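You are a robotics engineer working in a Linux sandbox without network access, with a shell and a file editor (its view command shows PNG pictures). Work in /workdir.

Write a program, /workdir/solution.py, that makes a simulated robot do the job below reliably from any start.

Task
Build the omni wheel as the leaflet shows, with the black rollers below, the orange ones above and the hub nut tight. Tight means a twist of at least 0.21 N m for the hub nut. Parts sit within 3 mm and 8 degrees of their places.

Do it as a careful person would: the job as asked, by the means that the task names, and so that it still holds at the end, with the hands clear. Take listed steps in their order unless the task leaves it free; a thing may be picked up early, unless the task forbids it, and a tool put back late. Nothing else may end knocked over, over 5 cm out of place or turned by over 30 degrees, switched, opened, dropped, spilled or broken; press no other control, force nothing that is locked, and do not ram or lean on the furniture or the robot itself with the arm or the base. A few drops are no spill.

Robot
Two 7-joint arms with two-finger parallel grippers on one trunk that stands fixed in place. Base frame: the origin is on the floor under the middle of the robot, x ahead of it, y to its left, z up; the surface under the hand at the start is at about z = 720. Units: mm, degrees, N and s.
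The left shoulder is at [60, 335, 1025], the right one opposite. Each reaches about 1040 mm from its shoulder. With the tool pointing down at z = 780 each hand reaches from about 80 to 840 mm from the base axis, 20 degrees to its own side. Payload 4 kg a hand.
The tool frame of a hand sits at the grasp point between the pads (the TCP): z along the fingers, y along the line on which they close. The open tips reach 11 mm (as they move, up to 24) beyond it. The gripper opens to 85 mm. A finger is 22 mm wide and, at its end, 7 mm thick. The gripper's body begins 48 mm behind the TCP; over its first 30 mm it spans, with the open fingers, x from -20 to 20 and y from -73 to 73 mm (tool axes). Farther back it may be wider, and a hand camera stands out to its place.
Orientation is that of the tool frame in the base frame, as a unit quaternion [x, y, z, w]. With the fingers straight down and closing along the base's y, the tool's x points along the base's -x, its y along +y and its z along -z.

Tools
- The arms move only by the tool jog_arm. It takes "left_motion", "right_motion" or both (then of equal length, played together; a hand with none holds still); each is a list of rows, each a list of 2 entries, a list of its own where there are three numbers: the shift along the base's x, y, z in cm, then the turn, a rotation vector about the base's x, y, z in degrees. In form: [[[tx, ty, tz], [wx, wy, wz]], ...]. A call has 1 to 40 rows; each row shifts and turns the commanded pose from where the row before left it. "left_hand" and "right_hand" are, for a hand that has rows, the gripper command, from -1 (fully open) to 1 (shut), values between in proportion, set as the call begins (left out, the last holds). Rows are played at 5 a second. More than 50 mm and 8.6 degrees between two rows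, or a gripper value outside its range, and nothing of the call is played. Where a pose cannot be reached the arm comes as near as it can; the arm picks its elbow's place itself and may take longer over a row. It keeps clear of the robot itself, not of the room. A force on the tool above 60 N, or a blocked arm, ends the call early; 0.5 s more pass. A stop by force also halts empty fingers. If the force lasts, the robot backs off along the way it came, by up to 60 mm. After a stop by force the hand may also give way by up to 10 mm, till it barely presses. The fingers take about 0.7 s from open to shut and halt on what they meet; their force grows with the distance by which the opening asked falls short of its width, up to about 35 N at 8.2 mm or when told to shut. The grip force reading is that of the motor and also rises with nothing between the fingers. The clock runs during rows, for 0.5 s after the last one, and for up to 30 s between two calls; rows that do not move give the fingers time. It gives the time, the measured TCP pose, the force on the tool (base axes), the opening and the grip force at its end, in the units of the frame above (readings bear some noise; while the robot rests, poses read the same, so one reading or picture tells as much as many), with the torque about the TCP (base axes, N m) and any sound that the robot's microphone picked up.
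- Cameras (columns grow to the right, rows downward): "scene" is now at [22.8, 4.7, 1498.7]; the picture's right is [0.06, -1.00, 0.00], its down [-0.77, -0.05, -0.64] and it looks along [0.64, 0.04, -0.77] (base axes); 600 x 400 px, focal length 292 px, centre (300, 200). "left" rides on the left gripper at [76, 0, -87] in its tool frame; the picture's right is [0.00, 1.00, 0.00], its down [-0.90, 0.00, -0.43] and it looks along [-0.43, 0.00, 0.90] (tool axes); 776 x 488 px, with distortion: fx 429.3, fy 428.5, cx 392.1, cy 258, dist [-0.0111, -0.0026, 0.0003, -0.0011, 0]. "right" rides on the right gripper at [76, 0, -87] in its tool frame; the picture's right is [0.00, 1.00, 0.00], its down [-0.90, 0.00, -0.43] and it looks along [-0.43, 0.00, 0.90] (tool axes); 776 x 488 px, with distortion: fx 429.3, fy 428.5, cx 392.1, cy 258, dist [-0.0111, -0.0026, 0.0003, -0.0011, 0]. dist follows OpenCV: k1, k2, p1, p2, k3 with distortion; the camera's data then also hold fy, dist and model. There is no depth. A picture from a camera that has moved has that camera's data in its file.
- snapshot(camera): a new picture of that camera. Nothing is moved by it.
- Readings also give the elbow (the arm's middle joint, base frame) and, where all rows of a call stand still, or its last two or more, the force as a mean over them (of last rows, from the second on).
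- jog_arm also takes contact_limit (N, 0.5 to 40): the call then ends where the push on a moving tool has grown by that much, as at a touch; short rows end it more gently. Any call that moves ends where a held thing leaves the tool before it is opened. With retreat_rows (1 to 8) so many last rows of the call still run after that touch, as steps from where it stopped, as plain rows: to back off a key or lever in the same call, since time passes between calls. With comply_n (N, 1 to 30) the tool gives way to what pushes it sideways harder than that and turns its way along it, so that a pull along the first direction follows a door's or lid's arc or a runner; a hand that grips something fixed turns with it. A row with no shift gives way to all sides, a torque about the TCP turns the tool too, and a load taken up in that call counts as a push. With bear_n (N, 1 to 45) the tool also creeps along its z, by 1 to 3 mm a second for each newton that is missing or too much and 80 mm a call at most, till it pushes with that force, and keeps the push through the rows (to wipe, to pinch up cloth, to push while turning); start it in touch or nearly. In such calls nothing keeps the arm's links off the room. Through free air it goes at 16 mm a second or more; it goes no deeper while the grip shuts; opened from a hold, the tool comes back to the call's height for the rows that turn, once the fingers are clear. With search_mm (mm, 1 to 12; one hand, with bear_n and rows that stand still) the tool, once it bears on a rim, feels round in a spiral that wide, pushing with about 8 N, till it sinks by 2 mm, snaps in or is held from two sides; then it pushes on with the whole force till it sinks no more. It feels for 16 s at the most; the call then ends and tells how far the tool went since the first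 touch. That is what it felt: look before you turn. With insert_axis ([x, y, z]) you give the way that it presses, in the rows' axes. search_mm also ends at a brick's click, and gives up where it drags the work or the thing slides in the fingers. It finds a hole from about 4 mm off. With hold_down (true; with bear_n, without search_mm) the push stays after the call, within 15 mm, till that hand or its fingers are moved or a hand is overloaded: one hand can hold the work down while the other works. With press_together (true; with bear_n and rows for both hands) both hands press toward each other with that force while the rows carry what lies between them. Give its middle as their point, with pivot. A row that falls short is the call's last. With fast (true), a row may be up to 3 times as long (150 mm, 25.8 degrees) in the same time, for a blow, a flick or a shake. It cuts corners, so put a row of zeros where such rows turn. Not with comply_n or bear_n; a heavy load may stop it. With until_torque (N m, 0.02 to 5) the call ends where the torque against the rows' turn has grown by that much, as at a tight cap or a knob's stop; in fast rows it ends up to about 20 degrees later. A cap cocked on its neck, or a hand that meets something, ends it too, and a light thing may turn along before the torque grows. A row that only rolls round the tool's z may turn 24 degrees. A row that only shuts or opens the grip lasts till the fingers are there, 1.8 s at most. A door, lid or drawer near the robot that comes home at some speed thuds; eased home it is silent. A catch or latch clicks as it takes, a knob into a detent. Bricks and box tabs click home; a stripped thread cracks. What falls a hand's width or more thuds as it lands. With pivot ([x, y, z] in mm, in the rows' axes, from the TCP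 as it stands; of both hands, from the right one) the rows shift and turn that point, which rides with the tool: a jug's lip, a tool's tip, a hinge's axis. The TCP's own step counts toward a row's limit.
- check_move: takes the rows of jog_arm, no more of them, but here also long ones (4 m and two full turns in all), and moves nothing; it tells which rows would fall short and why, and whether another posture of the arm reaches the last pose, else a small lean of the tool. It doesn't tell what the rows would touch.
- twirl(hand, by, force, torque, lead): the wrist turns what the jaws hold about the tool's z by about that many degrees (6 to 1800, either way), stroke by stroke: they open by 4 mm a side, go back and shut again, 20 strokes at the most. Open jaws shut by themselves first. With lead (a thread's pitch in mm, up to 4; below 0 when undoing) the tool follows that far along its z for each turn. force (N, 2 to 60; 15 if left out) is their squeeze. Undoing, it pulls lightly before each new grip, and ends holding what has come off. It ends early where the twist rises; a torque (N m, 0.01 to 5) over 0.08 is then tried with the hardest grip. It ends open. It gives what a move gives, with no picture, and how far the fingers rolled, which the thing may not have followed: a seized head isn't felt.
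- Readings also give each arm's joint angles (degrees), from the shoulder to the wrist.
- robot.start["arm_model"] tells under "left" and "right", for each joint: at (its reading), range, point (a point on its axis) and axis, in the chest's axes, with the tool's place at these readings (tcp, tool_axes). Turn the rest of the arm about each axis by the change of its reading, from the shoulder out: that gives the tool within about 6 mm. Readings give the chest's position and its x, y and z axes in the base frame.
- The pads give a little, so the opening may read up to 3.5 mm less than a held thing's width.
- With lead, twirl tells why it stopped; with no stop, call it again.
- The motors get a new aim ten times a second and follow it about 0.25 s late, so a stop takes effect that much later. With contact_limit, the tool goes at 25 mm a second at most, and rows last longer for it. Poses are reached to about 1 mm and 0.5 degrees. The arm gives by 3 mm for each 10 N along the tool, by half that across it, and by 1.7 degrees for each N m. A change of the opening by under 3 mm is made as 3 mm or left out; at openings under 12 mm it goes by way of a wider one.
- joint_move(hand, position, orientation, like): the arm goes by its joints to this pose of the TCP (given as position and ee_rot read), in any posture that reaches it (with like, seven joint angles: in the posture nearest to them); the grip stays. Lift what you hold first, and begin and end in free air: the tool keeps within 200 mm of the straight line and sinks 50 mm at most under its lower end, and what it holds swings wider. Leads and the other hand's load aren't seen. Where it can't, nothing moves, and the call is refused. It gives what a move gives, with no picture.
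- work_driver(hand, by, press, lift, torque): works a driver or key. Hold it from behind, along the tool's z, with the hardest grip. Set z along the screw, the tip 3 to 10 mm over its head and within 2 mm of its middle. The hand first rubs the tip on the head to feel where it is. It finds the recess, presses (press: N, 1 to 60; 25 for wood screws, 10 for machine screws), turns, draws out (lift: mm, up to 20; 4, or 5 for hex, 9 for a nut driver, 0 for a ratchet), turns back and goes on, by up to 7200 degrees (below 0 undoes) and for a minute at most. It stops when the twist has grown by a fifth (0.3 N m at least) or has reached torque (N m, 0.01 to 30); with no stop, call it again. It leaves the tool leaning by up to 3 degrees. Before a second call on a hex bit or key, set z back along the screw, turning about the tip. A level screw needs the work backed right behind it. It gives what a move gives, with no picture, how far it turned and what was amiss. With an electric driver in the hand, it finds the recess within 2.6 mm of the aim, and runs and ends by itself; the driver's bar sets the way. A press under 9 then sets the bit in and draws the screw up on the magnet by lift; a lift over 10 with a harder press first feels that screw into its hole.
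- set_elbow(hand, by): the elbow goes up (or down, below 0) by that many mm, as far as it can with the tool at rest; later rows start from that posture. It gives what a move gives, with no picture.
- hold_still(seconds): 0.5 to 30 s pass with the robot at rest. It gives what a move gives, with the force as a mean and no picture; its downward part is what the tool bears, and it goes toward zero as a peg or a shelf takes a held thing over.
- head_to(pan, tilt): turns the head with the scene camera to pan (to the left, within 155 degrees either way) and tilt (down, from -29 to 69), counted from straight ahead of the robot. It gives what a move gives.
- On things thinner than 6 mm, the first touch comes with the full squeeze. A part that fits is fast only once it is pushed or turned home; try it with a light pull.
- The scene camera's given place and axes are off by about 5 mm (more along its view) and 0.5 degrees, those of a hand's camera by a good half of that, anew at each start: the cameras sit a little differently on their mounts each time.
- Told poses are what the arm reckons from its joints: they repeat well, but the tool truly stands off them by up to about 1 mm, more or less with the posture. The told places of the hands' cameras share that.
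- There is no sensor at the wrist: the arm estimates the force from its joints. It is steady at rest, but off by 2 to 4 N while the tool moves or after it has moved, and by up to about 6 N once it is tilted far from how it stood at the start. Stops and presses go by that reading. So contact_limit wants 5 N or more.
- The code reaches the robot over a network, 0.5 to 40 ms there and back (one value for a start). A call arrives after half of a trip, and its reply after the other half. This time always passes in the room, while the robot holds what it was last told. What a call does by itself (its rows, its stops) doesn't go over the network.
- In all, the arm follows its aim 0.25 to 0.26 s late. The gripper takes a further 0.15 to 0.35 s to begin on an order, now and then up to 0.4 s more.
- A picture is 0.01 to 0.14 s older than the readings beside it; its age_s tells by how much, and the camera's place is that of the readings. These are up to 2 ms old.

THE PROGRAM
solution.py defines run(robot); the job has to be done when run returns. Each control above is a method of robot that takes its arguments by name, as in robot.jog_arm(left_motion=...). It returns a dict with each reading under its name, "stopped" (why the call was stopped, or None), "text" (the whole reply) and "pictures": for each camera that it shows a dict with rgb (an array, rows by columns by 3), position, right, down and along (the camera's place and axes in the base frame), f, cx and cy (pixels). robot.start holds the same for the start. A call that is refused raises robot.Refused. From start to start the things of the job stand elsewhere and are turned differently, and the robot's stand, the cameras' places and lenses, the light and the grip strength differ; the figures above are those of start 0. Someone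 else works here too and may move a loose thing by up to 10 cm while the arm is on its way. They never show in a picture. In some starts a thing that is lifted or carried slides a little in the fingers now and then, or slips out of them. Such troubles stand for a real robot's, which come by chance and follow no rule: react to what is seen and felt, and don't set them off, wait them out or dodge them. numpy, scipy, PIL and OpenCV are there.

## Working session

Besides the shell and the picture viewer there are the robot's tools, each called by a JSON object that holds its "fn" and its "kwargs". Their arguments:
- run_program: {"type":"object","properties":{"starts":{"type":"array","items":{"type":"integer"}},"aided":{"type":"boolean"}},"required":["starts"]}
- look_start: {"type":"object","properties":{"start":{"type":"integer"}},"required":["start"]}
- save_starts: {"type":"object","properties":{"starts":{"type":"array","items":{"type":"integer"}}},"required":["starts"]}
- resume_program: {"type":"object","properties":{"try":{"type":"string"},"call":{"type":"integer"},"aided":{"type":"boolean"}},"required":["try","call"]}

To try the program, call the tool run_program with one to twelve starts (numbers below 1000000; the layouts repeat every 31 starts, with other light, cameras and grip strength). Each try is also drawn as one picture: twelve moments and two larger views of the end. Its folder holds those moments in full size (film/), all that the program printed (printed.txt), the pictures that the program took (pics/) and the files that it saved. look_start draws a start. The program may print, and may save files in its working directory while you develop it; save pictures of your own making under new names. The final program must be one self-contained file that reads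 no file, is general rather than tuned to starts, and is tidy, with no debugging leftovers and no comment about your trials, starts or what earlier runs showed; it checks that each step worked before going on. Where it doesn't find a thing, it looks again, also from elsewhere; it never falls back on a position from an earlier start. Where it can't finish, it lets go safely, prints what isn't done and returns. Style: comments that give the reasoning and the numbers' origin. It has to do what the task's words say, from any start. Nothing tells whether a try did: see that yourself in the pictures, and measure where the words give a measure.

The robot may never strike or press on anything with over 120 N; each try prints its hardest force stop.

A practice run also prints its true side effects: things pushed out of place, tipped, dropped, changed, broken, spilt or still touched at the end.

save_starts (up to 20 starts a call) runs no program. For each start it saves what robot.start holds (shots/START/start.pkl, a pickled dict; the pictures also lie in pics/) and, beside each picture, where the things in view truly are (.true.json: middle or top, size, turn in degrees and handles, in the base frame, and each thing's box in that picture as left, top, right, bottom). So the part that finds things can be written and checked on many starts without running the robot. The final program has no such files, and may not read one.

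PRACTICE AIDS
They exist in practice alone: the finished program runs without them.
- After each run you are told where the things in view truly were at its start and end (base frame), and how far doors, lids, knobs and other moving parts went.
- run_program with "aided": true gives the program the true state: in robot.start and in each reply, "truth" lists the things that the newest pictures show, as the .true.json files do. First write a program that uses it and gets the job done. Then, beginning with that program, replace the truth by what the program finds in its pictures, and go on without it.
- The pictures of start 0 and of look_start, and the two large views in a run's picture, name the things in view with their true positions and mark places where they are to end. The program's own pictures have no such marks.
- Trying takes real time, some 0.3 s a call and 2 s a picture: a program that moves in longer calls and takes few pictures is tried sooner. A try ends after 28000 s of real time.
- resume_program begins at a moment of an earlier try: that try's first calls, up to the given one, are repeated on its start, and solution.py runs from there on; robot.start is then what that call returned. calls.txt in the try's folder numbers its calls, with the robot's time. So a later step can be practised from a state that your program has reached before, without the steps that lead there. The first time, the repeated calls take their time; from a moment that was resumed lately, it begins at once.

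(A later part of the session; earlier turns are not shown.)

```bash
cd /workdir && cat src/p3_things.py src/p4_arm.py
```

```text
# ---------------------------------------------------------------- finding things

@dataclass(frozen=True, eq=False)
class Kind:
    """A kind of part. Its frame has z up as it lies on the mat; a roller's axle is along x."""
    name: str
    parts: list       # shapes, with their poses in that frame
    colour: tuple     # middle of its colour, see View.colours
    shades: tuple     # range of its brightness
    rest: float       # height of the origin over what it lies on
    patch: tuple      # height and radius of the disc that its colour fills
    period: float     # the turn after which it looks the same; 0 if it is round
    radius: float     # of the room that it takes up on the mat
    width: float = 0  # between the pads
    grip: float = 0   # height of the pads' lowest point over the origin

    @cached_property
    def skin(self):
        """Points just under its surface, evenly spread."""
        shape, drawn = self.parts[0]
        points = np.random.default_rng(0).uniform(shape.points.min(0) - 2, shape.points.max(0) + 2, (6000, 3))
        return apply(drawn, points[abs(shape.distance(points) + 0.8) < 0.6][:150])


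# Colours are medians over pictures in all kinds of light. The pads reach 4.5 mm past a roller's
# axle; they stay just clear of the face round a hub, and of what a ring is set on.
NEUTRAL, DARK, LIGHT = (0.36, 0.2), (-2.5, -0.25), (-0.25, 0.9)
BLACK_ROLLER = Kind("black roller", [(ROLLER, turn("y", 90))], NEUTRAL, DARK, ROLLER_RADIUS, (2, 10), 180,
                    ROLLER_LENGTH / 2, 2 * ROLLER_RADIUS, -4.5)
ORANGE_ROLLER = replace(BLACK_ROLLER, name="orange roller", colour=(0.98, -0.52), shades=(-1.2, 0.6))
BASE_PLATE = Kind("spindle plate", alone(BASE), NEUTRAL, LIGHT, 0, (4, 29), 60, RIM)
MIDDLE_PLATE = Kind("middle plate", alone(MIDDLE), (-0.15, 0.71), (-1.6, 0.4), 0, (14, 40), 60,
                    RIM, 2 * HUB_RADIUS, 13.5)
COVER_PLATE = Kind("cover plate", alone(COVER), NEUTRAL, LIGHT, 0, (10, 29), 60, RIM, 2 * HUB_RADIUS, 10.6)
THRUST_COLLAR = Kind("thrust collar", alone(COLLAR), (1.41, 0.02), (-1.6, 0.2), 0, (7, 16), 60,
                     COLLAR_RADIUS, 2 * COLLAR_RADIUS, 1.5)
HUB_NUT = Kind("hub nut", alone(NUT), NEUTRAL, DARK, 0, (10, 16), 0, NUT_RADIUS, 2 * NUT_RADIUS, 4.5)
ROLLERS, PLATES, RINGS = (BLACK_ROLLER, ORANGE_ROLLER), (MIDDLE_PLATE, COVER_PLATE), (THRUST_COLLAR, HUB_NUT)

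# A part that is really there shows two thirds or more of its edges, a wrong pose hardly half.
FOUND = 0.55
FILLS = []  # DEBUG


@dataclass(eq=False)
class Thing:
    kind: Kind
    frame: np.ndarray
    share: float = 1.0  # of its edges that were found

    @property
    def place(self):
        return self.frame[:3, 3]

    @property
    def bodies(self):
        return placed(self.kind.parts, self.frame)

    def overlaps(self, other):
        return norm(self.place[:2] - other.place[:2]) < 0.8 * (self.kind.patch[1] + other.kind.patch[1])

    def turned_like(self, frame):
        """Of the frames that describe this thing equally well, the one nearest to the given frame."""
        angle = azimuth(frame[:3, 0] @ self.frame[:3, :3])
        return self.frame @ turn("z", angle - (wrap(angle, self.kind.period) if self.kind.period else 0))


def surest(things):
    return max(things, key=lambda thing: thing.share)


def coloured(view, kind, slack=0.0):
    """The pixels of a kind's colour. The nearest other one (orange, red) lies 0.7 away, the mat 0.41 from neutral."""
    tint, shade = norm(view.colours[..., :2] - kind.colour, axis=2), view.colours[..., 2]
    return ((tint < (0.17 if kind.colour == NEUTRAL else 0.33)) & ~view.finger_mask
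            & (shade > kind.shades[0] - slack) & (shade < kind.shades[1] + slack))


def patches(view, kind, level, covered):
    """Places over the given level where the kind's colour fills a disc of its size, outside the covered pixels."""
    scale, half = 1.5, 260  # a map of 1.5 mm cells that holds all that a hand camera sees sharply enough
    height, radius = kind.patch
    middle = view.on_level([view.centre], level + kind.rest + height)[0]
    plan = middle + grid(half * scale, half * scale, 0, step=scale).reshape(2 * half + 1, -1, 3)
    disc = cv2.getStructuringElement(cv2.MORPH_ELLIPSE, (2 * round(radius / scale) + 1,) * 2)
    filled = cv2.filter2D(view.sample(coloured(view, kind) & ~covered, plan), -1, disc / disc.sum())
    filled = cv2.GaussianBlur(filled, (0, 0), radius / scale / 3)
    peaks = (filled > 0.4) & (filled >= cv2.dilate(filled, np.ones_like(disc)))
    return plan[peaks][np.argsort(-filled[peaks])] - [0, 0, height]


def fit_part(views, kind, frame, spread, screens, **options):
    """Fits a part by its edges. In clutter there are edges everywhere, so its colour has to be there too."""
    frame, share = fit(views, kind.parts, frame, spread, screens, **options)
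    skin = apply(frame, kind.skin)
    # Close to the hand, its shadow falls unevenly on a part and on the mat, hence the slack.
    shown = np.concatenate([view.sample(coloured(view, kind, slack=0.45), skin[None])[0][view.shows(skin, screens)]
                            for view in views])
    filled = shown.sum() / max(len(shown), 30)
    FILLS.append(filled)  # DEBUG
    return Thing(kind, frame, share * min(filled / (0.8 if kind in ROLLERS else 0.6), 1))  # the others have holes


def recognise(view, kind, place, screens=()):
    """Fits a part that lies flat near the place, at that height."""
    angles = np.arange(0, kind.period, kind.period / 15) if kind.period else [0]
    reach = 3 + kind.patch[1] / 4  # how far a patch's middle strays through shading and slant
    frame = search(view, kind.parts, [shift(*place) @ turn("z", angle) for angle in angles],
                   grid(reach, reach, 0, step=reach / 8), screens)
    return fit_part([view], kind, frame, (5, 5, 1, 0.2, 0.2, 10 if kind.period else 0.01), screens)


def refit(views, thing, screens):
    """Fits a part that may lean, starting from a pose that is a few millimetres and degrees off."""
    kind = thing.kind
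    frame = search(views[0], kind.parts, [thing.frame], grid(3, 3, 0, step=0.5), screens)
    spread = (3, 3, 2, 0.01 if kind in ROLLERS else 5, 5, 8 if kind.period else 0.01)
    return fit_part(views, kind, frame, spread, screens, reaches=(7, 5, 4, 2.5, 1.5, 1.5), axes=frame[:3, :3])


def right_way_up(kind, frame):
    """A roller is the same when spun on its axle, a ring when turned over."""
    if kind in ROLLERS:
        return frame @ turn("x", -np.degrees(np.arctan2(frame[2, 1], frame[2, 2])))
    if kind in RINGS and frame[2, 2] < 0:
        return frame @ shift(z=kind.parts[0][0].points[:, 2].max()) @ turn("x", 180)
    return frame


def locate(views, kind, spot, screens, alike):
    """Finds a part that has tumbled and lies anyhow, within 90 mm of a spot on the mat.

    Random poses are bred until the part's skin falls on its colour in all views, leaving out the
    known bodies of that colour (`alike`). The edges then decide between the best places.
    """
    random = np.random.default_rng(0)
    masks = [(coloured(view, kind) & ~view.silhouette(alike)).astype(np.float32) for view in views]

    def merits(places, turns, blur):
        points = places[:, None] + kind.skin @ turns.transpose(0, 2, 1)
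        inside = sum(view.sample(cv2.GaussianBlur(mask, (0, 0), blur), points).mean(1)
                     for view, mask in zip(views, masks))
        sunk = np.maximum(spot[2] - 1 - points[..., 2].min(1), 0)
        return inside - 0.05 * sunk - (kind in PLATES) * (turns[:, 2, 2] < 0.3)

    places = spot + random.uniform((-90, -90, 0), (90, 90, STUD_TOP + 5), (20000, 3))
    turns = Rotation.random(len(places), random).as_matrix()
    first = merits(places, turns, 8)
    things = []
    for _ in range(5):
        best = np.argsort(-first)[:40]
        best = best[norm(places[best] - places[best[0]], axis=1) < kind.radius]
        first[norm(places - places[best[0]], axis=1) < 0.7 * kind.radius] = -np.inf
        some_places, some_turns = places[best], turns[best]
        for step in np.geomspace(6, 0.4, 14):
            parents = random.integers(len(some_places), size=600)
            some_places = some_places[parents] + random.normal(0, step / 2, (600, 3))
            some_turns = spin(random.normal(0, np.degrees(step / kind.radius), (600, 3))) @ some_turns[parents]
            best = np.argsort(-merits(some_places, some_turns, 1 + step))[:30]
            some_places, some_turns = some_places[best], some_turns[best]
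        frame = right_way_up(kind, pose(some_places[0], some_turns[0]))
        yaws = range(0, 60, 10) if kind is THRUST_COLLAR else [0]  # its outline does not tell its hexagon's turn
        things += [refit(views, Thing(kind, frame @ turn("z", yaw)), screens) for yaw in yaws]
    return surest(things)


# ---------------------------------------------------------------- arms

class Trouble(Exception):
    """A step did not work out as it should; `place` is where a part may have gone astray."""

    def __init__(self, message, place=None):
        super().__init__(message)
        self.place = place


DOWN = turn("y", 180)                           # fingers down, the camera on the robot's side
UPPER_ARM, FOREARM, HAND = 421.0, 314.0, 309.6  # between the joints' axes, from the arm model
HULL = [(105, 25, -74), (105, -25, -74), (105, 0, -130), (0, 73, -48), (0, -73, -48), (-45, 0, -78)]
STILL = [[0, 0, 0], [0, 0, 0]]
PITCH = 1.25                                    # of the stud's thread (M8)


def lean_and_yaw(tool):
    """Splits an orientation into the shortest lean from straight down, and a turn before that."""
    axis = np.cross([0, 0, -1], tool[:3, 2])
    lean = axis / max(norm(axis), 1e-9) * np.degrees(np.arcsin(min(norm(axis), 1)))
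    return lean, azimuth((spin(-lean) @ tool[:3, :3] @ DOWN[:3, :3].T)[:, 0])


def row(step, rotation=(0, 0, 0)):
    return [[float(mm) / 10 for mm in step], [float(degrees) for degrees in rotation]]


def row_between(start, end):
    return row(end[:3, 3] - start[:3, 3], turn_between(start, end))


class Arm:
    def __init__(self, robot, readings, side):
        self.robot, self.readings, self.side = robot, readings, side
        self.outward = 1 if side == "left" else -1
        self.shoulder = np.array(readings["chest position"]) + [60, 335 * self.outward, 0]
        self.told_mount = self.mount = inv(self.tool) @ told_camera(readings["pictures"][side])
        self.home = {"position": self.read("position").tolist(), "orientation": self.read("ee_rot").tolist(),
                     "like": self.read("joint angles").tolist()}
        self.aim = self.tool  # the commanded pose, which rows start from; it is not told, so it is tracked
        self.parked = False
        self.load = None      # the held part, with its frame relative to the tool
        self.limit = np.inf   # the x that the hand has to stay short of
        self.shunned = []     # poses that it has failed to reach
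        self.astray = False   # it may have ended in a posture that the model below does not cover

    def read(self, name):
        return np.array(self.readings[f"{self.side}_{name}"], float)

    @property
    def tool(self):
        return pose(self.read("position"), Rotation.from_quat(self.read("ee_rot")).as_matrix())

    @property
    def opening(self):
        return float(self.read("opening"))

    def call(self, control, **arguments):
        try:
            reply = getattr(self.robot, control)(**arguments)
        except self.robot.Refused as refusal:
            raise Trouble(f"{control} was refused: {refusal}") from refusal
        self.readings.update(reply)
        trace(self, control, arguments, reply)  # DEBUG
        return reply

    def view(self, picture):
        # The camera's axes are told with more digits than the tool's quaternion.
        tool = pose(self.read("position"), (told_camera(picture) @ inv(self.told_mount))[:3, :3])
        return View(picture, tool, self.mount, self.opening)

    def look(self):
        return self.view(self.call("snapshot", camera=self.side)["pictures"][self.side])

    # ------------------------------------------------------------ planning

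    def posture(self, tool, swivel=15.0):
        """The wrist's distance from the shoulder and its twist, bend and roll at a tool pose.

        The arm picks its elbow's place itself; it keeps it up and `swivel` degrees outward.
        """
        span = tool[:3, 3] - HAND * tool[:3, 2] - self.shoulder
        reach = norm(span)
        along = span / reach
        above = np.array([0, 0, 1]) - along * along[2]
        above = spin(-self.outward * swivel * along) @ above / norm(above)
        slope = np.arccos(np.clip((FOREARM ** 2 + reach ** 2 - UPPER_ARM ** 2) / (2 * FOREARM * reach), -1, 1))
        forearm = along * np.cos(slope) - above * np.sin(slope)
        under = -along * np.sin(slope) - above * np.cos(slope)
        twist = azimuth([tool[:3, 2] @ under, tool[:3, 2] @ np.cross(forearm, under)])
        bend = np.degrees(np.arccos(np.clip(forearm @ tool[:3, 2], -1, 1)))
        return reach, twist, bend, azimuth(forearm @ tool[:3, :2])

    def strain(self, tool):
        """0 for an easy pose, about 1 for each limit that it comes close to.

        The limits: a straight arm (735 mm), a straight or folded wrist (0, 117), the roll's
        ends (175), the other arm's side and the leaflet.
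        """
        across = -min(self.outward * tool[1, 3], self.outward * (tool[1, 3] - HAND * tool[1, 2]))
        beyond = apply(tool, HULL)[:, 0].max() - self.limit
        strains = []
        for swivel in (0, 35):
            reach, twist, bend, roll = self.posture(tool, swivel)
            excess = [(reach - 660) / 50, (reach - 715) / 5, (40 - bend) / 35, (bend - 95) / 12,
                      (abs(twist) - 70) / 70, (abs(roll) - 140) / 25, (across - 100) / 150, (beyond + 15) / 8]
            strains.append((np.maximum(excess, 0) ** 2).sum())
        return max(strains) + sum(4 * np.exp(-(norm(tool[:3, 3] - failed[:3, 3]) / 80) ** 2
                                             - (norm(turn_between(tool, failed)) / 20) ** 2)
                                  for failed in self.shunned)

    def way(self, start, end, pace, via=(), point=np.zeros(3)):
        """Tool poses, a row apart, that take a point of the tool straight or through the places `via`.

        Meanwhile the hand turns evenly, round the side that its roll joint allows.
        """
        (lean, yaw), (last_lean, last_yaw) = lean_and_yaw(start), lean_and_yaw(end)
        roll = self.posture(end)[3] - self.posture(start)[3]
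        by = roll + wrap(last_yaw - yaw - roll)
        if abs(wrap(by)) < 15:  # no full circle for a small correction
            by = wrap(by)
        places = np.array([apply(start, point), *via, apply(end, point)])
        lengths = np.r_[0, np.cumsum(norm(np.diff(places, axis=0), axis=1))]
        count = int(np.ceil(max(lengths[-1] / pace, (abs(by) + norm(last_lean - lean)) / 8, 1)))
        return [pose([np.interp(t * lengths[-1], lengths, values) for values in places.T],
                     spin(lean + t * (last_lean - lean))) @ turn("z", yaw + t * by) @ DOWN @ shift(*-point)
                for t in np.arange(1, count + 1) / count]

    def straight(self, stops, pace):
        return [step for start, end in zip(stops, stops[1:]) for step in self.way(start, end, pace)]

    # ------------------------------------------------------------ moving

    def jog(self, rows, opening=None, **options):
        """Plays the rows; returns why they were stopped, or None."""
        if opening is not None:
            options[f"{self.side}_hand"] = float(np.clip(1 - (opening + 0.3) / 42.5, -1, 1))
        self.parked = False
        stopped = None
        while rows and not stopped:
            some, rows = rows[:40], rows[40:]
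            stopped = self.call("jog_arm", **{f"{self.side}_motion": some}, **options)["stopped"]
            for step, rotation in some:
                self.aim = pose(self.aim[:3, 3] + 10 * np.array(step), spin(rotation) @ self.aim[:3, :3])
        if stopped and "row's line" in stopped and not np.any([step[:2] for step, _ in some]):
            self.aim[2, 3] = self.tool[2, 3]
        elif stopped:
            self.aim = self.tool
        # The pads give by 3.5 mm at the most.
        if self.load and (self.opening < self.load.kind.width - 6 or "left the tool" in (stopped or "")):
            lost, self.load = self.load, None
            raise Trouble(f"the {lost.kind.name} slipped out of the fingers", apply(self.tool, lost.place))
        return stopped

    def heed_reading(self):
        """In free air the readings scatter round the commanded pose, so they keep its track true."""
        error, angle = self.tool[:3, 3] - self.aim[:3, 3], turn_between(self.aim, self.tool)
        gain = 0.25 if norm(error) < 2 else 1
        self.aim = pose(self.aim[:3, 3] + gain * error, spin(gain * angle) @ self.aim[:3, :3])

    def follow(self, way, opening=None):
        """Goes along a way through free air and eases to rest."""
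        rows = [row_between(start, end) for start, end in zip([self.aim, *way], way)]
        last = np.array(rows.pop())
        stopped = self.jog(rows + [(last * share).tolist() for share in (0.65, 0.35)] + [STILL] * 2, opening)
        self.heed_reading()
        if stopped or norm(self.tool[:3, 3] - way[-1][:3, 3]) > 6 or norm(turn_between(self.tool, way[-1])) > 3:
            self.shunned.append(way[-1])
            self.aim, self.astray = self.tool, True
            raise Trouble(f"the {self.side} arm does not reach {np.round(way[-1][:3, 3])} ({stopped or 'too far'})",
                          self.tool[:3, 3])

    def move(self, *stops, opening=None, pace=35.0):
        self.follow(self.straight([self.aim, *stops], pace), opening)

    def go_home(self):
        """Takes up the posture of the start again."""
        self.astray = self.parked = False
        self.call("joint_move", hand=self.side, **self.home)
        self.aim = self.tool

    def line_up(self, target, tolerance=0.3):
        """Brings the TCP within the tolerance of the vertical through the target.

        The joints go in steps of about 0.1 degrees, which leaves the TCP up to 0.7 mm off, and
        small shifts do not help. A slight rocking of the hand makes the steps fall differently.
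        """
        self.move(target, pace=6)
        for attempt in range(16):
            if norm(self.tool[:2, 3] - target[:2, 3]) < tolerance * (1 + attempt / 12):
                break
            rocked = pose(target[:3, 3], spin([*turned((0.15, 0), 137.5 * attempt), 0]) @ target[:3, :3])
            self.jog([row_between(self.aim, rocked), STILL])
            self.heed_reading()

    def feel(self, way, pace, limit=7):
        """Shifts the hand in rows of `pace` mm until it touches; returns where it was meant to end."""
        end, count = self.aim[:3, 3] + way, max(1, int(np.ceil(norm(way) / pace)))
        self.jog([row(np.array(way) / count)] * count, contact_limit=limit)
        return end

    def lower(self, floor, pace=1.2, limit=7):
        """Goes straight down until the TCP is at that height or touches; returns how far it fell short."""
        self.feel([0, 0, floor - self.aim[2, 3]], pace, limit)
        return self.tool[2, 3] - floor

    def release(self, spare):
        self.load = None
        self.jog([STILL], opening=self.opening + 1 + spare)  # 1: the pads spring back

    def twirl(self, by, torque):
        """Turns a nut, down for `by` above 0; tells whether the twist rose to the torque."""
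        self.load = None
        stopped = self.call("twirl", hand=self.side, by=by, force=15, torque=torque,
                            lead=float(np.copysign(PITCH, by)))["stopped"]
        self.aim = self.tool
        return "torque asked" in (stopped or "")
```

```bash
cd /workdir && cat src/p5_world.py
```

```text
# ---------------------------------------------------------------- what stands where

TABLE = 720.0  # as the task gives it
BOARD = 20.0   # the board under the mat, as a first guess of the mat's height
SEATED = 3.6   # a seated roller's axle lies this far below the posts' tops
FREE = 72.0    # the fingers need the mat free out to this radius round the wheel's axis
# The leaflet's order on the shaft, and the heights at which the undersides come to rest.
SEATS = {MIDDLE_PLATE: 15.0, COVER_PLATE: 40.0, THRUST_COLLAR: 56.0, HUB_NUT: 65.0}


class Wheel:
    """The spindle plate in its jig and what has been built on it, with frames relative to it."""

    def __init__(self, frame):
        self.frame = frame
        self.stack = []    # the parts on the shaft
        self.rollers = {}  # by the angle of their slot

    @property
    def open_slots(self):
        """The slots that no plate covers yet; the upper ones lie between the lower ones."""
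        return (range(30, 360, 60), range(0, 360, 60), (), (), ())[len(self.stack)]

    @property
    def empty_slots(self):
        return [angle for angle in self.open_slots if angle not in self.rollers]

    @property
    def next_kind(self):
        return (ROLLERS if self.empty_slots else (*SEATS, None))[len(self.stack)]

    @property
    def count(self):
        return len(self.stack) + len(self.rollers)

    @property
    def parts(self):
        """What is firm enough to tell the wheel's pose; the rollers have play."""
        return alone(BASE) + [body for part in self.stack for body in part.bodies]

    @property
    def screens(self):
        return [(JIG, self.frame)] + placed([body for roller in self.rollers.values() for body in roller.bodies],
                                            self.frame)

    @property
    def bodies(self):
        return placed(self.parts, self.frame) + self.screens

    def distance(self, place):
        return norm(place[:2] - self.frame[:2, 3])

    def slot(self, angle):
        """A roller's pose with its axle level with the posts' tops, x along the rim, y inward."""
        plate, top = (self.stack[0].frame, MIDDLE_HEIGHT) if self.stack else (np.eye(4), BASE_HEIGHT)
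        return plate @ turn("z", angle) @ shift(SLOT_RADIUS, 0, top) @ turn("z", 90)

    def measure(self, view, screens=(), spread=(3, 3, 1, 0.3, 0.3, 3), least=0.45):
        """Its pose as this view has it, slight lean included; it has a millimetre of play in the jig."""
        screens = self.screens + list(screens)
        frame = search(view, self.parts, [self.frame], grid(4, 4, 0, step=0.5), screens)
        frame, share = fit([view], self.parts, frame, spread, screens)
        log("wheel", six(frame), share)  # DEBUG
        if share < least:
            raise Trouble("the wheel does not look as it should", self.frame[:3, 3])
        self.frame = upright(frame)
        return frame

    def register(self, views, screens=(), least=0.45):
        """Corrects the views' cameras so that they all agree on the wheel's pose."""
        for view, frame in [(view, self.measure(view, screens, least=least)) for view in views]:
            view.frame = self.frame @ inv(frame) @ view.frame

    def check_slots(self, views):
        """Finds out which open slots hold a roller that has dropped in on both pins."""
        for angle in self.open_slots:
            seated = Thing(ROLLERS[len(self.stack)], up(-SEATED, self.slot(angle)))
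            self.rollers.pop(angle, None)
            expected = self.frame @ seated.frame
            # One view can't tell height: there a roller that is not down seems to lie 2 mm aside.
            spread = (2, 2, 0.3 if len(views) == 1 else 2, 0.01, 2, 3)
            seen = fit_part(views, seated.kind, expected, spread, self.bodies, axes=expected[:3, :3])
            off = inv(expected) @ seen.frame
            if seen.share > 0.2: log("   slot", angle, six(off), seen.share, FILLS[-1])  # DEBUG
            if seen.share > 0.5 and (abs(off[:3, 3]) < (1.4, 1.8, 1.5)).all() and norm(turn_between(expected, seen.frame)) < 5:
                self.rollers[angle] = seated

    def on_shaft(self, views, kind, heights, yaws=(0,)):
        """Fits a part that hangs on the shaft or the stud at about one of these heights."""
        trials = [self.frame @ shift(z=height) @ turn("z", yaw) for height in heights for yaw in yaws]
        frame = search(views[0], kind.parts, trials, grid(0, 0, 2, step=0.5), self.bodies)
        spread = (0.3, 0.3, 2, 1, 1, 3 if kind.period else 0.01)
        thing = fit_part(views, kind, frame, spread, self.bodies)
        log("   shaft", kind.name, six(inv(self.frame) @ thing.frame), thing.share, FILLS[-1])  # DEBUG
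        show(views[0], [thing.bodies], "shaft", self.bodies)  # DEBUG
        return thing

    def gap(self, thing):
        """How far a part on the shaft is above its seat."""
        return thing.place[2] - self.frame[2, 3] - SEATS[thing.kind]

    def take_on(self, thing):
        """Counts a part as built in if it is seen down on its seat."""
        if thing.share > FOUND and abs(self.gap(thing)) < 1.5 and tilt(thing.frame) < 2.5:
            yaw = wrap(azimuth((inv(self.frame) @ thing.frame)[:, 0]), 60)
            self.stack.append(Thing(thing.kind, shift(z=SEATS[thing.kind]) @ turn("z", yaw)))
            return True
        return False


def outline_of_mat(views, level):
    points = [np.empty((0, 2))]
    for view in views:
        green = cv2.morphologyEx((norm(view.colours[..., :2], axis=2) < 0.15).astype(np.uint8),
                                 cv2.MORPH_OPEN, np.ones((3, 3)))
        outlines = cv2.findContours(green, cv2.RETR_EXTERNAL, cv2.CHAIN_APPROX_SIMPLE)[0]
        if outlines:
            points.append(view.on_level(max(outlines, key=cv2.contourArea), level)[:, :2])
    box = cv2.minAreaRect(np.vstack(points).astype(np.float32))
    if not 200 < min(box[1]) < 450:  # it is 300 by 600
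        raise Trouble("the mat is not to be seen")
    return cv2.boxPoints(box)


class Bench:
    """The mat and the parts that lie about."""

    def __init__(self):
        self.mat, self.level = None, TABLE + BOARD  # its corners and its height
        self.loose = []
        self.cradles = []  # the places of the low blocks in which the rollers are laid out

    @property
    def middle(self):
        return np.array([*self.mat.mean(0), self.level])

    def inside(self, place):
        """How far a place lies within the mat's edge."""
        return cv2.pointPolygonTest(self.mat, (float(place[0]), float(place[1])), True)

    def all_of(self, kind):
        return [thing for thing in self.loose if thing.kind is kind]

    def forget(self, thing):
        self.loose = [other for other in self.loose if not other.overlaps(thing)]

    def add(self, thing):
        self.forget(thing)
        self.loose.insert(0, thing)

    def patches(self, view, kinds, wheel):
        """Where a view has the colour of a part that would lie flat on the mat."""
        covered = view.silhouette(wheel.bodies if wheel else [])
        found = [(kind, place) for kind in kinds for place in patches(view, kind, self.level, covered)
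                 if self.inside(place) > -5]
        if wheel:  # a part that went astray may have rolled off onto the table
            found += [(wheel.next_kind, place) for place in patches(view, wheel.next_kind, TABLE, covered)
                      if self.inside(place) < 0 and place[0] < self.mat[:, 0].max() + 30]
        return [Thing(kind, shift(*place)) for kind, place in found if not wheel or wheel.distance(place) > RIM]

    def notice(self, views, kinds, wheel=None):
        """Takes note of the parts that lie flat in the views, and of those that are gone.

        Returns the patches of colour that nothing explains.
        """
        screens, hints, found, kept = wheel.bodies if wheel else [], [], [], []
        for view in views:
            seen = self.patches(view, kinds, wheel)
            for thing in self.loose:
                in_sight = view.shows(thing.place + np.c_[ring(thing.kind.radius, 8), np.zeros(8)], screens).all()
                if in_sight and not any(patch.kind is thing.kind and patch.overlaps(thing) for patch in seen):
                    self.forget(thing)
            hints += seen
            found += [recognise(view, patch.kind, patch.place, screens) for patch in seen]
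        for thing in sorted(found, key=lambda thing: -thing.share):
            if thing.share > FOUND + 0.05 and not any(map(thing.overlaps, kept)):
                kept.append(thing)
                self.add(thing)
        for view in views: show(view, [thing.bodies for thing in kept], "notice")  # DEBUG
        return [patch for patch in hints if not any(map(patch.overlaps, self.loose))]

    def crowding(self, tool, opening, wheel, but=None):
        """0 where the hand has room at a grasp, 1 where it comes within 2 mm of something."""
        bodies = wheel.bodies + [body for thing in self.loose if thing is not but for body in thing.bodies]
        points = [apply(frame, shape.points[::3]) for shape, frame in bodies]
        if but and but.place[2] < self.level - 5:  # down on the table, the board's edge is in the way too
            corners = np.c_[self.mat, [self.level] * 4]
            points += [np.linspace(corner, corners[i - 1], 200) for i, corner in enumerate(corners)]
        points = apply(inv(tool), np.vstack(points))
        points = points[norm(points, axis=1) < 170]
        if not len(points):
            return 0.0
        fingers, drawn = finger_shape(round(opening))
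        room = min(fingers.distance(apply(inv(drawn), points)).min(), PALM.distance(points).min() / 3)
        return max(2 - room / 2, 0) ** 2

    def free_places(self, kind, wheel):
        """Places on the mat where a part would have 12 mm of room all round, or else the roomiest."""
        places = np.array([place for place in self.middle + grid(300, 300, 0, step=15) + [0, 0, kind.rest]
                           if self.inside(place) > kind.radius + 8])
        taken = ([(thing.place, thing.kind.radius) for thing in self.loose] + [(wheel.frame[:3, 3], FREE)]
                 + [(place, ROLLER_LENGTH / 2) for place in self.cradles])
        room = np.min([norm((places - place)[:, :2], axis=1) - radius for place, radius in taken], 0)
        return places[room > min(kind.radius + 12, room.max() - 3)]
```

```bash
cd /workdir && sed -n 1,330p src/p6_job.py
```

```text
# ---------------------------------------------------------------- the job

SPARE = 9.0    # the fingers come down this much wider than a part
LOW = 45.0     # a part carried this far over the mat clears all that lies there, and can't fall far
CLEAR = 88.0   # fingertips or a part this far over the mat pass the stud
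AWKWARD = 3.0  # a grasp that costs more is at the arm's very limits or has no room
TWIST = 0.3    # N m: safely over the 0.21 asked for, and under the 0.45 at which the pads slip on the nut
# The hand's pitches for building a part in, the best first. They let the camera see both the part
# and its place, and keep the fingers clear of the posts; the nut has to be turned, so it needs 0.
PITCHES = {BLACK_ROLLER: (33,), ORANGE_ROLLER: (33,), MIDDLE_PLATE: (-8, -14, -20, 0),
           COVER_PLATE: (-8, -14, -20, 0), THRUST_COLLAR: (25, 33, 15), HUB_NUT: (0,)}


@dataclass(frozen=True, eq=False)
class Grip:
    tool: np.ndarray  # its pose in the part's frame
    width: float


@dataclass(frozen=True, eq=False)
class Plan:
    cost: float
    arm: Arm
    thing: Thing
    grip: Grip
    goal: np.ndarray = None  # the part's frame on the wheel
    slot: int = None


def cheapest(plans):
    return min(plans, key=lambda plan: plan.cost)


def grasp(kind, pitch, side=0):
    """The grip that closes along a part's y, turned by `side` about its z.

    A pitch above 0 leans the hand away from its camera. The lower round corner of the pads
    (radius 5.5) is put on the part's middle, so that they bear on as much of its height as can be.
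    """
    width = ROLLER_LENGTH if kind in ROLLERS and side % 180 else kind.width
    corner = 5.5 * np.clip(pitch / 15, -1, 1)
    height = kind.grip + 5.5 + (5.5 - abs(corner)) * abs(np.sin(np.radians(pitch)))
    return Grip(turn("z", side) @ shift(z=height) @ turn("y", pitch) @ DOWN @ shift(corner, 0, 5.5 - tip_reach(width)),
                width)


def sides(kind):
    """The turns at which a part can be gripped; on the middle plate the fingers go in front of the gaps."""
    return range(30, 360, 60) if kind is MIDDLE_PLATE else range(0, 360, 90 if kind in ROLLERS else 20)


def round_circle(start, end, radius, sense):
    """Corners of the shortest way between two points that passes a circle round the origin in that sense."""
    first, last = (np.degrees(np.arccos(min(radius / norm(point), 1))) for point in (start, end))
    sweep = sense * (azimuth(end) - azimuth(start)) % 360 - first - last
    return [turned((radius, 0), azimuth(start) + sense * (first + angle)) for angle in np.arange(0, sweep, 15)]


class Job:
    def __init__(self, robot):
        readings = dict(robot.start)
        self.robot = robot
        self.arms = [Arm(robot, readings, side) for side in ("left", "right")]
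        self.bench, self.wheel = Bench(), None
        self.doubts = []  # places where a part may have gone astray
        self.stuck = 0    # rounds since the last part went in
        self.random = np.random.default_rng(0)

    def jitter(self):
        """A random cost that makes repeated attempts differ."""
        return self.random.uniform(0, 0.15 * min(self.stuck, 6))

    # ------------------------------------------------------------ moving

    def raised(self, tool, height=CLEAR):
        return up(max(self.bench.level + height + 28 - tool[2, 3], 0), tool)  # 28: the leaning fingertips

    def withdraw(self, arm, height=CLEAR):
        arm.move(self.raised(arm.aim, height), pace=20)

    def park(self, arm):
        """Beside the robot's own shoulder, out of the other arm's way."""
        if not arm.parked:
            spot = shift(330, 500 * arm.outward, self.bench.level + 200) @ turn("z", 90 * arm.outward) @ DOWN
            arm.move(self.raised(arm.aim), spot)
            arm.parked = True

    def travel(self, arm, target, opening):
        """Takes an empty hand up, across and down."""
        for other in self.arms:
            if other is not arm:
                self.park(other)
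        arm.move(self.raised(arm.aim), self.raised(target), target, opening=opening)

    def carry(self, arm, target):
        """Takes the held part low over the mat and round the wheel, where a slip does no harm.

        It goes over the wheel only where it comes from there, or the arm can't get round.
        """
        load, axis, pace = arm.load, self.wheel.frame[:2, 3], 25
        radius = RIM + load.kind.radius + 6

        def at(height, tool):
            return up(self.bench.level + height + load.kind.rest - apply(tool, load.place)[2], tool)

        def above(height, tool):
            return max(at(height, tool), tool, key=lambda frame: frame[2, 3])

        ways = [(1, arm.straight([arm.aim, above(CLEAR, arm.aim), above(CLEAR, target), target], pace))]
        start, end = (apply(tool, load.place)[:2] - axis for tool in (arm.aim, target))
        if norm(start) > radius:
            outward = end if norm(end) > 20 else start
            outside = outward / norm(outward) * max(radius, norm(end))
            first, entry = at(LOW, arm.aim), shift(*(outside - end)) @ target
            for sense in (1, -1):
                via = [(*(axis + corner), apply(first, load.place)[2])
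                       for corner in round_circle(start, outside, radius, sense)]
                ways.append((0, arm.straight([arm.aim, first], pace)
                             + arm.way(first, at(LOW, entry), pace, via, load.place)
                             + arm.straight([at(LOW, entry), above(LOW, entry), above(LOW, target), target], pace)))
        costs = [cost + max(map(arm.strain, way)) + len(way) / 200 for cost, way in ways]
        log("carry", np.array(costs))  # DEBUG
        arm.follow(ways[np.argmin(costs)][1])

    # ------------------------------------------------------------ looking

    def look_at(self, target, distance, arms=None, slant=0, unlike=None):
        """A view of a place from that distance and slant, in which it shows above the fingers."""
        options = []
        for arm in arms or self.arms:
            for yaw, pitch in product(range(0, 360, 30), (-15, -5, 10, 25)):
                tool = turn("z", yaw) @ turn("y", pitch) @ DOWN
                camera = tool @ arm.mount
                tool = shift(*(target - apply(camera, [0, -0.12 * distance, distance]))) @ tool
                cost = ((np.degrees(np.arccos(-camera[2, 2])) - slant) / 20) ** 2 + arm.strain(tool)
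                cost += 0.3 * arm.parked + norm(turn_between(arm.tool, tool)) / 300 + self.jitter()
                if unlike:
                    cost += 8 * max(0.8 - norm(camera[:3, 2] - unlike.frame[:3, 2]), 0) ** 2  # 0.8: 47 degrees apart
                options.append((cost, arm, tool))
        _, arm, tool = min(options, key=lambda option: option[0])
        self.travel(arm, tool, opening=85)
        return arm.look()

    def look_twice(self, place):
        first = self.look_at(place, 260, slant=30)
        return [first, self.look_at(place, 260, slant=30, unlike=first)]

    def take_mat(self, views):
        self.bench.mat = outline_of_mat(views, self.bench.level)
        for arm in self.arms:
            arm.limit = self.bench.mat[:, 0].max() + 50  # the leaflet stands 55 mm behind the mat

    def prepare(self):
        """Finds the mat, the hand cameras' true places and the kit."""
        pictures = self.robot.start["pictures"]
        scene = pictures["scene"]
        if self.stuck:
            for arm in self.arms:
                self.park(arm)
            self.arms[0].call("head_to", pan=(0, 30, -30)[(self.stuck - 1) % 3], tilt=50)
            scene = self.arms[0].call("snapshot", camera="scene")["pictures"]["scene"]
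        self.take_mat([View(scene)])
        views = []
        for arm in self.arms:
            view = self.look_at(self.bench.middle + [0, 130 * arm.outward, 0], 380, [arm])
            mount, share = find_mount([pictures[arm.side], view.picture], arm.opening, arm.told_mount)
            log("mount", (mount - arm.told_mount)[:3, 3], share)  # DEBUG
            if share < 0.7:
                raise Trouble(f"the {arm.side} camera does not show the pads")
            arm.mount, view.frame = mount, view.tool @ mount
            views.append(view)
        self.take_mat(views)
        self.bench.notice(views, (*PITCHES, BASE_PLATE))
        if not self.bench.all_of(BASE_PLATE):
            raise Trouble("the spindle plate is not to be seen")
        wheel = Wheel(surest(self.bench.all_of(BASE_PLATE)).frame)
        wheel.measure(self.look_at(apply(wheel.frame, [0, 0, 10]), 230), spread=(5, 5, 5, 0.3, 0.3, 5))
        self.wheel, self.bench.level = wheel, wheel.frame[2, 3]
        self.bench.loose = [thing for thing in self.bench.loose if thing.kind is not BASE_PLATE]
        self.bench.cradles = [thing.place for thing in self.bench.loose if thing.kind in ROLLERS]
        log("loose", len(self.bench.loose), "mat", self.bench.mat.min(0), self.bench.mat.max(0))  # DEBUG

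    def missing(self):
        """Whether fewer of the parts that come next are known than are needed."""
        return len(self.bench.all_of(self.wheel.next_kind)) < max(len(self.wheel.empty_slots), 1)

    def examine(self, views, place):
        """Looks for a next part that does not lie flat."""
        kind = self.wheel.next_kind
        known = self.wheel.bodies + [body for thing in self.bench.loose for body in thing.bodies]
        built = [Thing(part.kind, self.wheel.frame @ part.frame) for part in
                 (Thing(BASE_PLATE, np.eye(4)), *self.wheel.stack, *self.wheel.rollers.values())]
        alike = [body for thing in built + self.bench.loose for body in thing.bodies
                 if (thing.kind.colour, thing.kind.shades) == (kind.colour, kind.shades)]
        floor = self.bench.level if self.bench.inside(place) > 0 else TABLE
        thing = locate(views, kind, np.array([*place[:2], floor]), known, alike)
        log("located", kind.name, six(thing.frame), thing.share)  # DEBUG
        for view in views: show(view, [thing.bodies], "located", known)  # DEBUG
        if thing.share > FOUND:
            self.bench.add(thing)

    def search(self, spots):
        for spot in spots:
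            if self.missing():
                view = self.look_at(np.array([*spot[:2], self.bench.level]), 350)
                hints = self.bench.notice([view], PITCHES, self.wheel)
                for place in [hint.place for hint in hints if hint.kind is self.wheel.next_kind][:2]:
                    if self.missing():
                        self.examine(self.look_twice(place), place)

    def take_stock(self):
        """Finds out from two sides what is on the wheel and what lies by it."""
        wheel, kind = self.wheel, self.wheel.next_kind
        views = self.look_twice(apply(wheel.frame, [0, 0, 30]))
        wheel.register(views, least=0.3)  # a part that is not known yet may hide much of it
        if kind in ROLLERS:
            wheel.check_slots(views)
        self.bench.notice(views, PITCHES, wheel)
        for thing in self.in_the_way():  # one view may mistake something on the wheel for a part behind it
            self.bench.forget(thing)
            if (seen := refit(views, thing, wheel.bodies)).share > FOUND:
                self.bench.add(seen)
        if kind not in ROLLERS and self.missing():
            thing = wheel.on_shaft(views, kind, np.arange(SEATS[kind], STUD_TOP + 2, 4), range(0, kind.period or 1, 10))
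            if kind is not HUB_NUT and wheel.take_on(thing):
                return
            if thing.share > FOUND:
                self.bench.add(thing)
        elif kind not in ROLLERS and not self.in_the_way():
            wheel.check_slots(views)
        if self.missing():
            self.examine(views, wheel.frame[:3, 3])

    def find_next(self):
        """Sees to it that the parts that come next are known."""
        halves, corners = [(0, 130, 0), (0, -130, 0)], list(product((-100, 100), (230, -230), (0,)))
        self.search(self.bench.middle + np.array(halves))
        if self.missing():
            self.take_stock()
        self.search(self.bench.middle + np.array(corners))
        if not self.bench.all_of(self.wheel.next_kind):
            raise Trouble(f"no {self.wheel.next_kind.name} is to be seen")

    def measure_held(self, arm, view):
        """The held part's pose; it may have slid along the pads or swung between them."""
        kind, expected, closing = arm.load.kind, view.tool @ arm.load.frame, view.tool[:3, 1]
        axes = Rotation.align_vectors([closing, [0, 0, 1]], np.eye(3)[1:], [np.inf, 1])[0].as_matrix()
        swings = (0,) if kind in RINGS else (0, -5, 5)  # a ring's outline tells too little of its lean
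        yaws = np.arange(-7.5, 8, 2.5) if kind.period == 60 else (0,)
        trials = [pose(expected[:3, 3], spin(swing * closing) @ spin([0, 0, yaw]) @ expected[:3, :3])
                  for swing, yaw in product(swings, yaws)]
        found = search(view, kind.parts, trials, (grid(4, 0, 4, step=0.5) + [0, 0, 3]) @ view.tool[:3, :3].T)
        spread = ((4, 0.3, 2, 0.01, 3, 0.5) if kind in ROLLERS else
                  (4, 0.3, 2, 0.5, 0.3 if kind in RINGS else 3, 5 if kind.period else 0.01))
        held = surest(Thing(kind, *fit([view], kind.parts, guess, spread, expected=expected, axes=axes))
                      for guess in (expected, found))
        log("held", six(inv(expected) @ held.frame), held.share)  # DEBUG
        if held.share < 0.45:
            show(view, [held.bodies], "badhold")  # DEBUG
            raise Trouble(f"the {kind.name} does not sit in the fingers as it should")
        arm.load = Thing(kind, inv(view.tool) @ held.frame)
        return held

    def aim_at(self, arm, goal):
        """The tool pose that brings the held part to a frame on the wheel, from one picture of both.

        Errors of the camera's place then cancel, and so does the wheel's seeming lean.
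        """
        view = arm.look()
        held = self.measure_held(arm, view)
        seen = self.wheel.measure(view, held.bodies)
        show(view, [held.bodies, placed(self.wheel.parts, seen)], "hover", held.bodies + self.wheel.screens)  # DEBUG
        return pose(apply(seen, goal[:3, 3]), (self.wheel.frame @ goal)[:3, :3]) @ inv(arm.load.frame)

    # ------------------------------------------------------------ picking up and putting down

    def pick_plan(self, arm, thing, grip):
        tool = thing.frame @ grip.tool
        cost = arm.strain(up(LOW, tool)) + self.bench.crowding(tool, grip.width + SPARE, self.wheel, thing)
        return Plan(cost + self.jitter(), arm, thing, grip)

    def easiest_pick(self, thing):
        """For merely moving a part, the hand may lean more and take a roller by its pins."""
        pitches = (0, -15, 15, -25, 25) if thing.kind in PLATES else (25, 33, 15, 0, 50)
        plans = [(self.pick_plan(arm, thing, grasp(thing.kind, pitch, side)), pitches.index(pitch))
                 for arm, pitch, side in product(self.arms, pitches, sides(thing.kind))]
        return cheapest(replace(plan, cost=plan.cost + 0.1 * rank + 0.3 * (plan.grip.width != thing.kind.width))
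                        for plan, rank in plans)

    def pick(self, plan):
        arm, thing, grip, kind = plan.arm, plan.thing, plan.grip, plan.thing.kind
        log("pick", kind.name, arm.side, round(plan.cost, 2), six(thing.frame), plan.slot)  # DEBUG
        if self.bench.crowding(thing.frame @ grip.tool, grip.width + SPARE / 2, self.wheel, thing) > 4:
            raise Trouble(f"the fingers have no room at the {kind.name}", thing.place)
        self.travel(arm, thing.frame @ up(30, grip.tool), opening=grip.width + SPARE)
        view = arm.look()
        seen = recognise(view, kind, thing.place, self.wheel.bodies)
        if seen.share < FOUND + 0.1 or tilt(thing.frame) > 3:
            seen = surest([seen, refit([view], thing, self.wheel.bodies)])
        log("seen", six(seen.frame), seen.share)  # DEBUG
        show(view, [seen.bodies], "pick", self.wheel.bodies)  # DEBUG
        self.bench.forget(thing)
        if seen.share < FOUND:
            raise Trouble(f"the {kind.name} is no longer where it was", thing.place)
        frame = seen.turned_like(thing.frame)
        if norm(seen.place - thing.place) > 8 or norm(turn_between(thing.frame, frame)) > 10:
            self.bench.add(seen)
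            raise Trouble(f"the {kind.name} lies otherwise than it did")
        arm.move(frame @ up(20, grip.tool))
        end = arm.feel(-20 * frame[:3, 2], pace=2.5)
        if norm(arm.tool[:3, 3] - end) > 3.5:
            raise Trouble(f"the fingers met something on the way to the {kind.name}", thing.place)
        arm.jog([STILL], opening=0)
        log("gripped", arm.opening, six(inv(frame @ grip.tool) @ arm.tool))  # DEBUG
        if not -3.5 < arm.opening - grip.width < 2:
            arm.jog([STILL], opening=max(arm.opening, grip.width) + SPARE)
            raise Trouble(f"the fingers missed the {kind.name}", thing.place)
        held = inv(arm.tool) @ frame
        held[1, 3] = 0  # the pads centre it
        arm.load = Thing(kind, held)

    def put_down(self, arm):
        """Sets the held part on a free place of the mat, not far, and well within reach."""
        def remoteness(place):
            return max(place[0] - 620, 0) / 100 + norm(place[:2] - arm.aim[:2, 3]) / 300

        load, options = arm.load, []
        for place in sorted(self.bench.free_places(load.kind, self.wheel), key=remoteness)[:24:2]:
```

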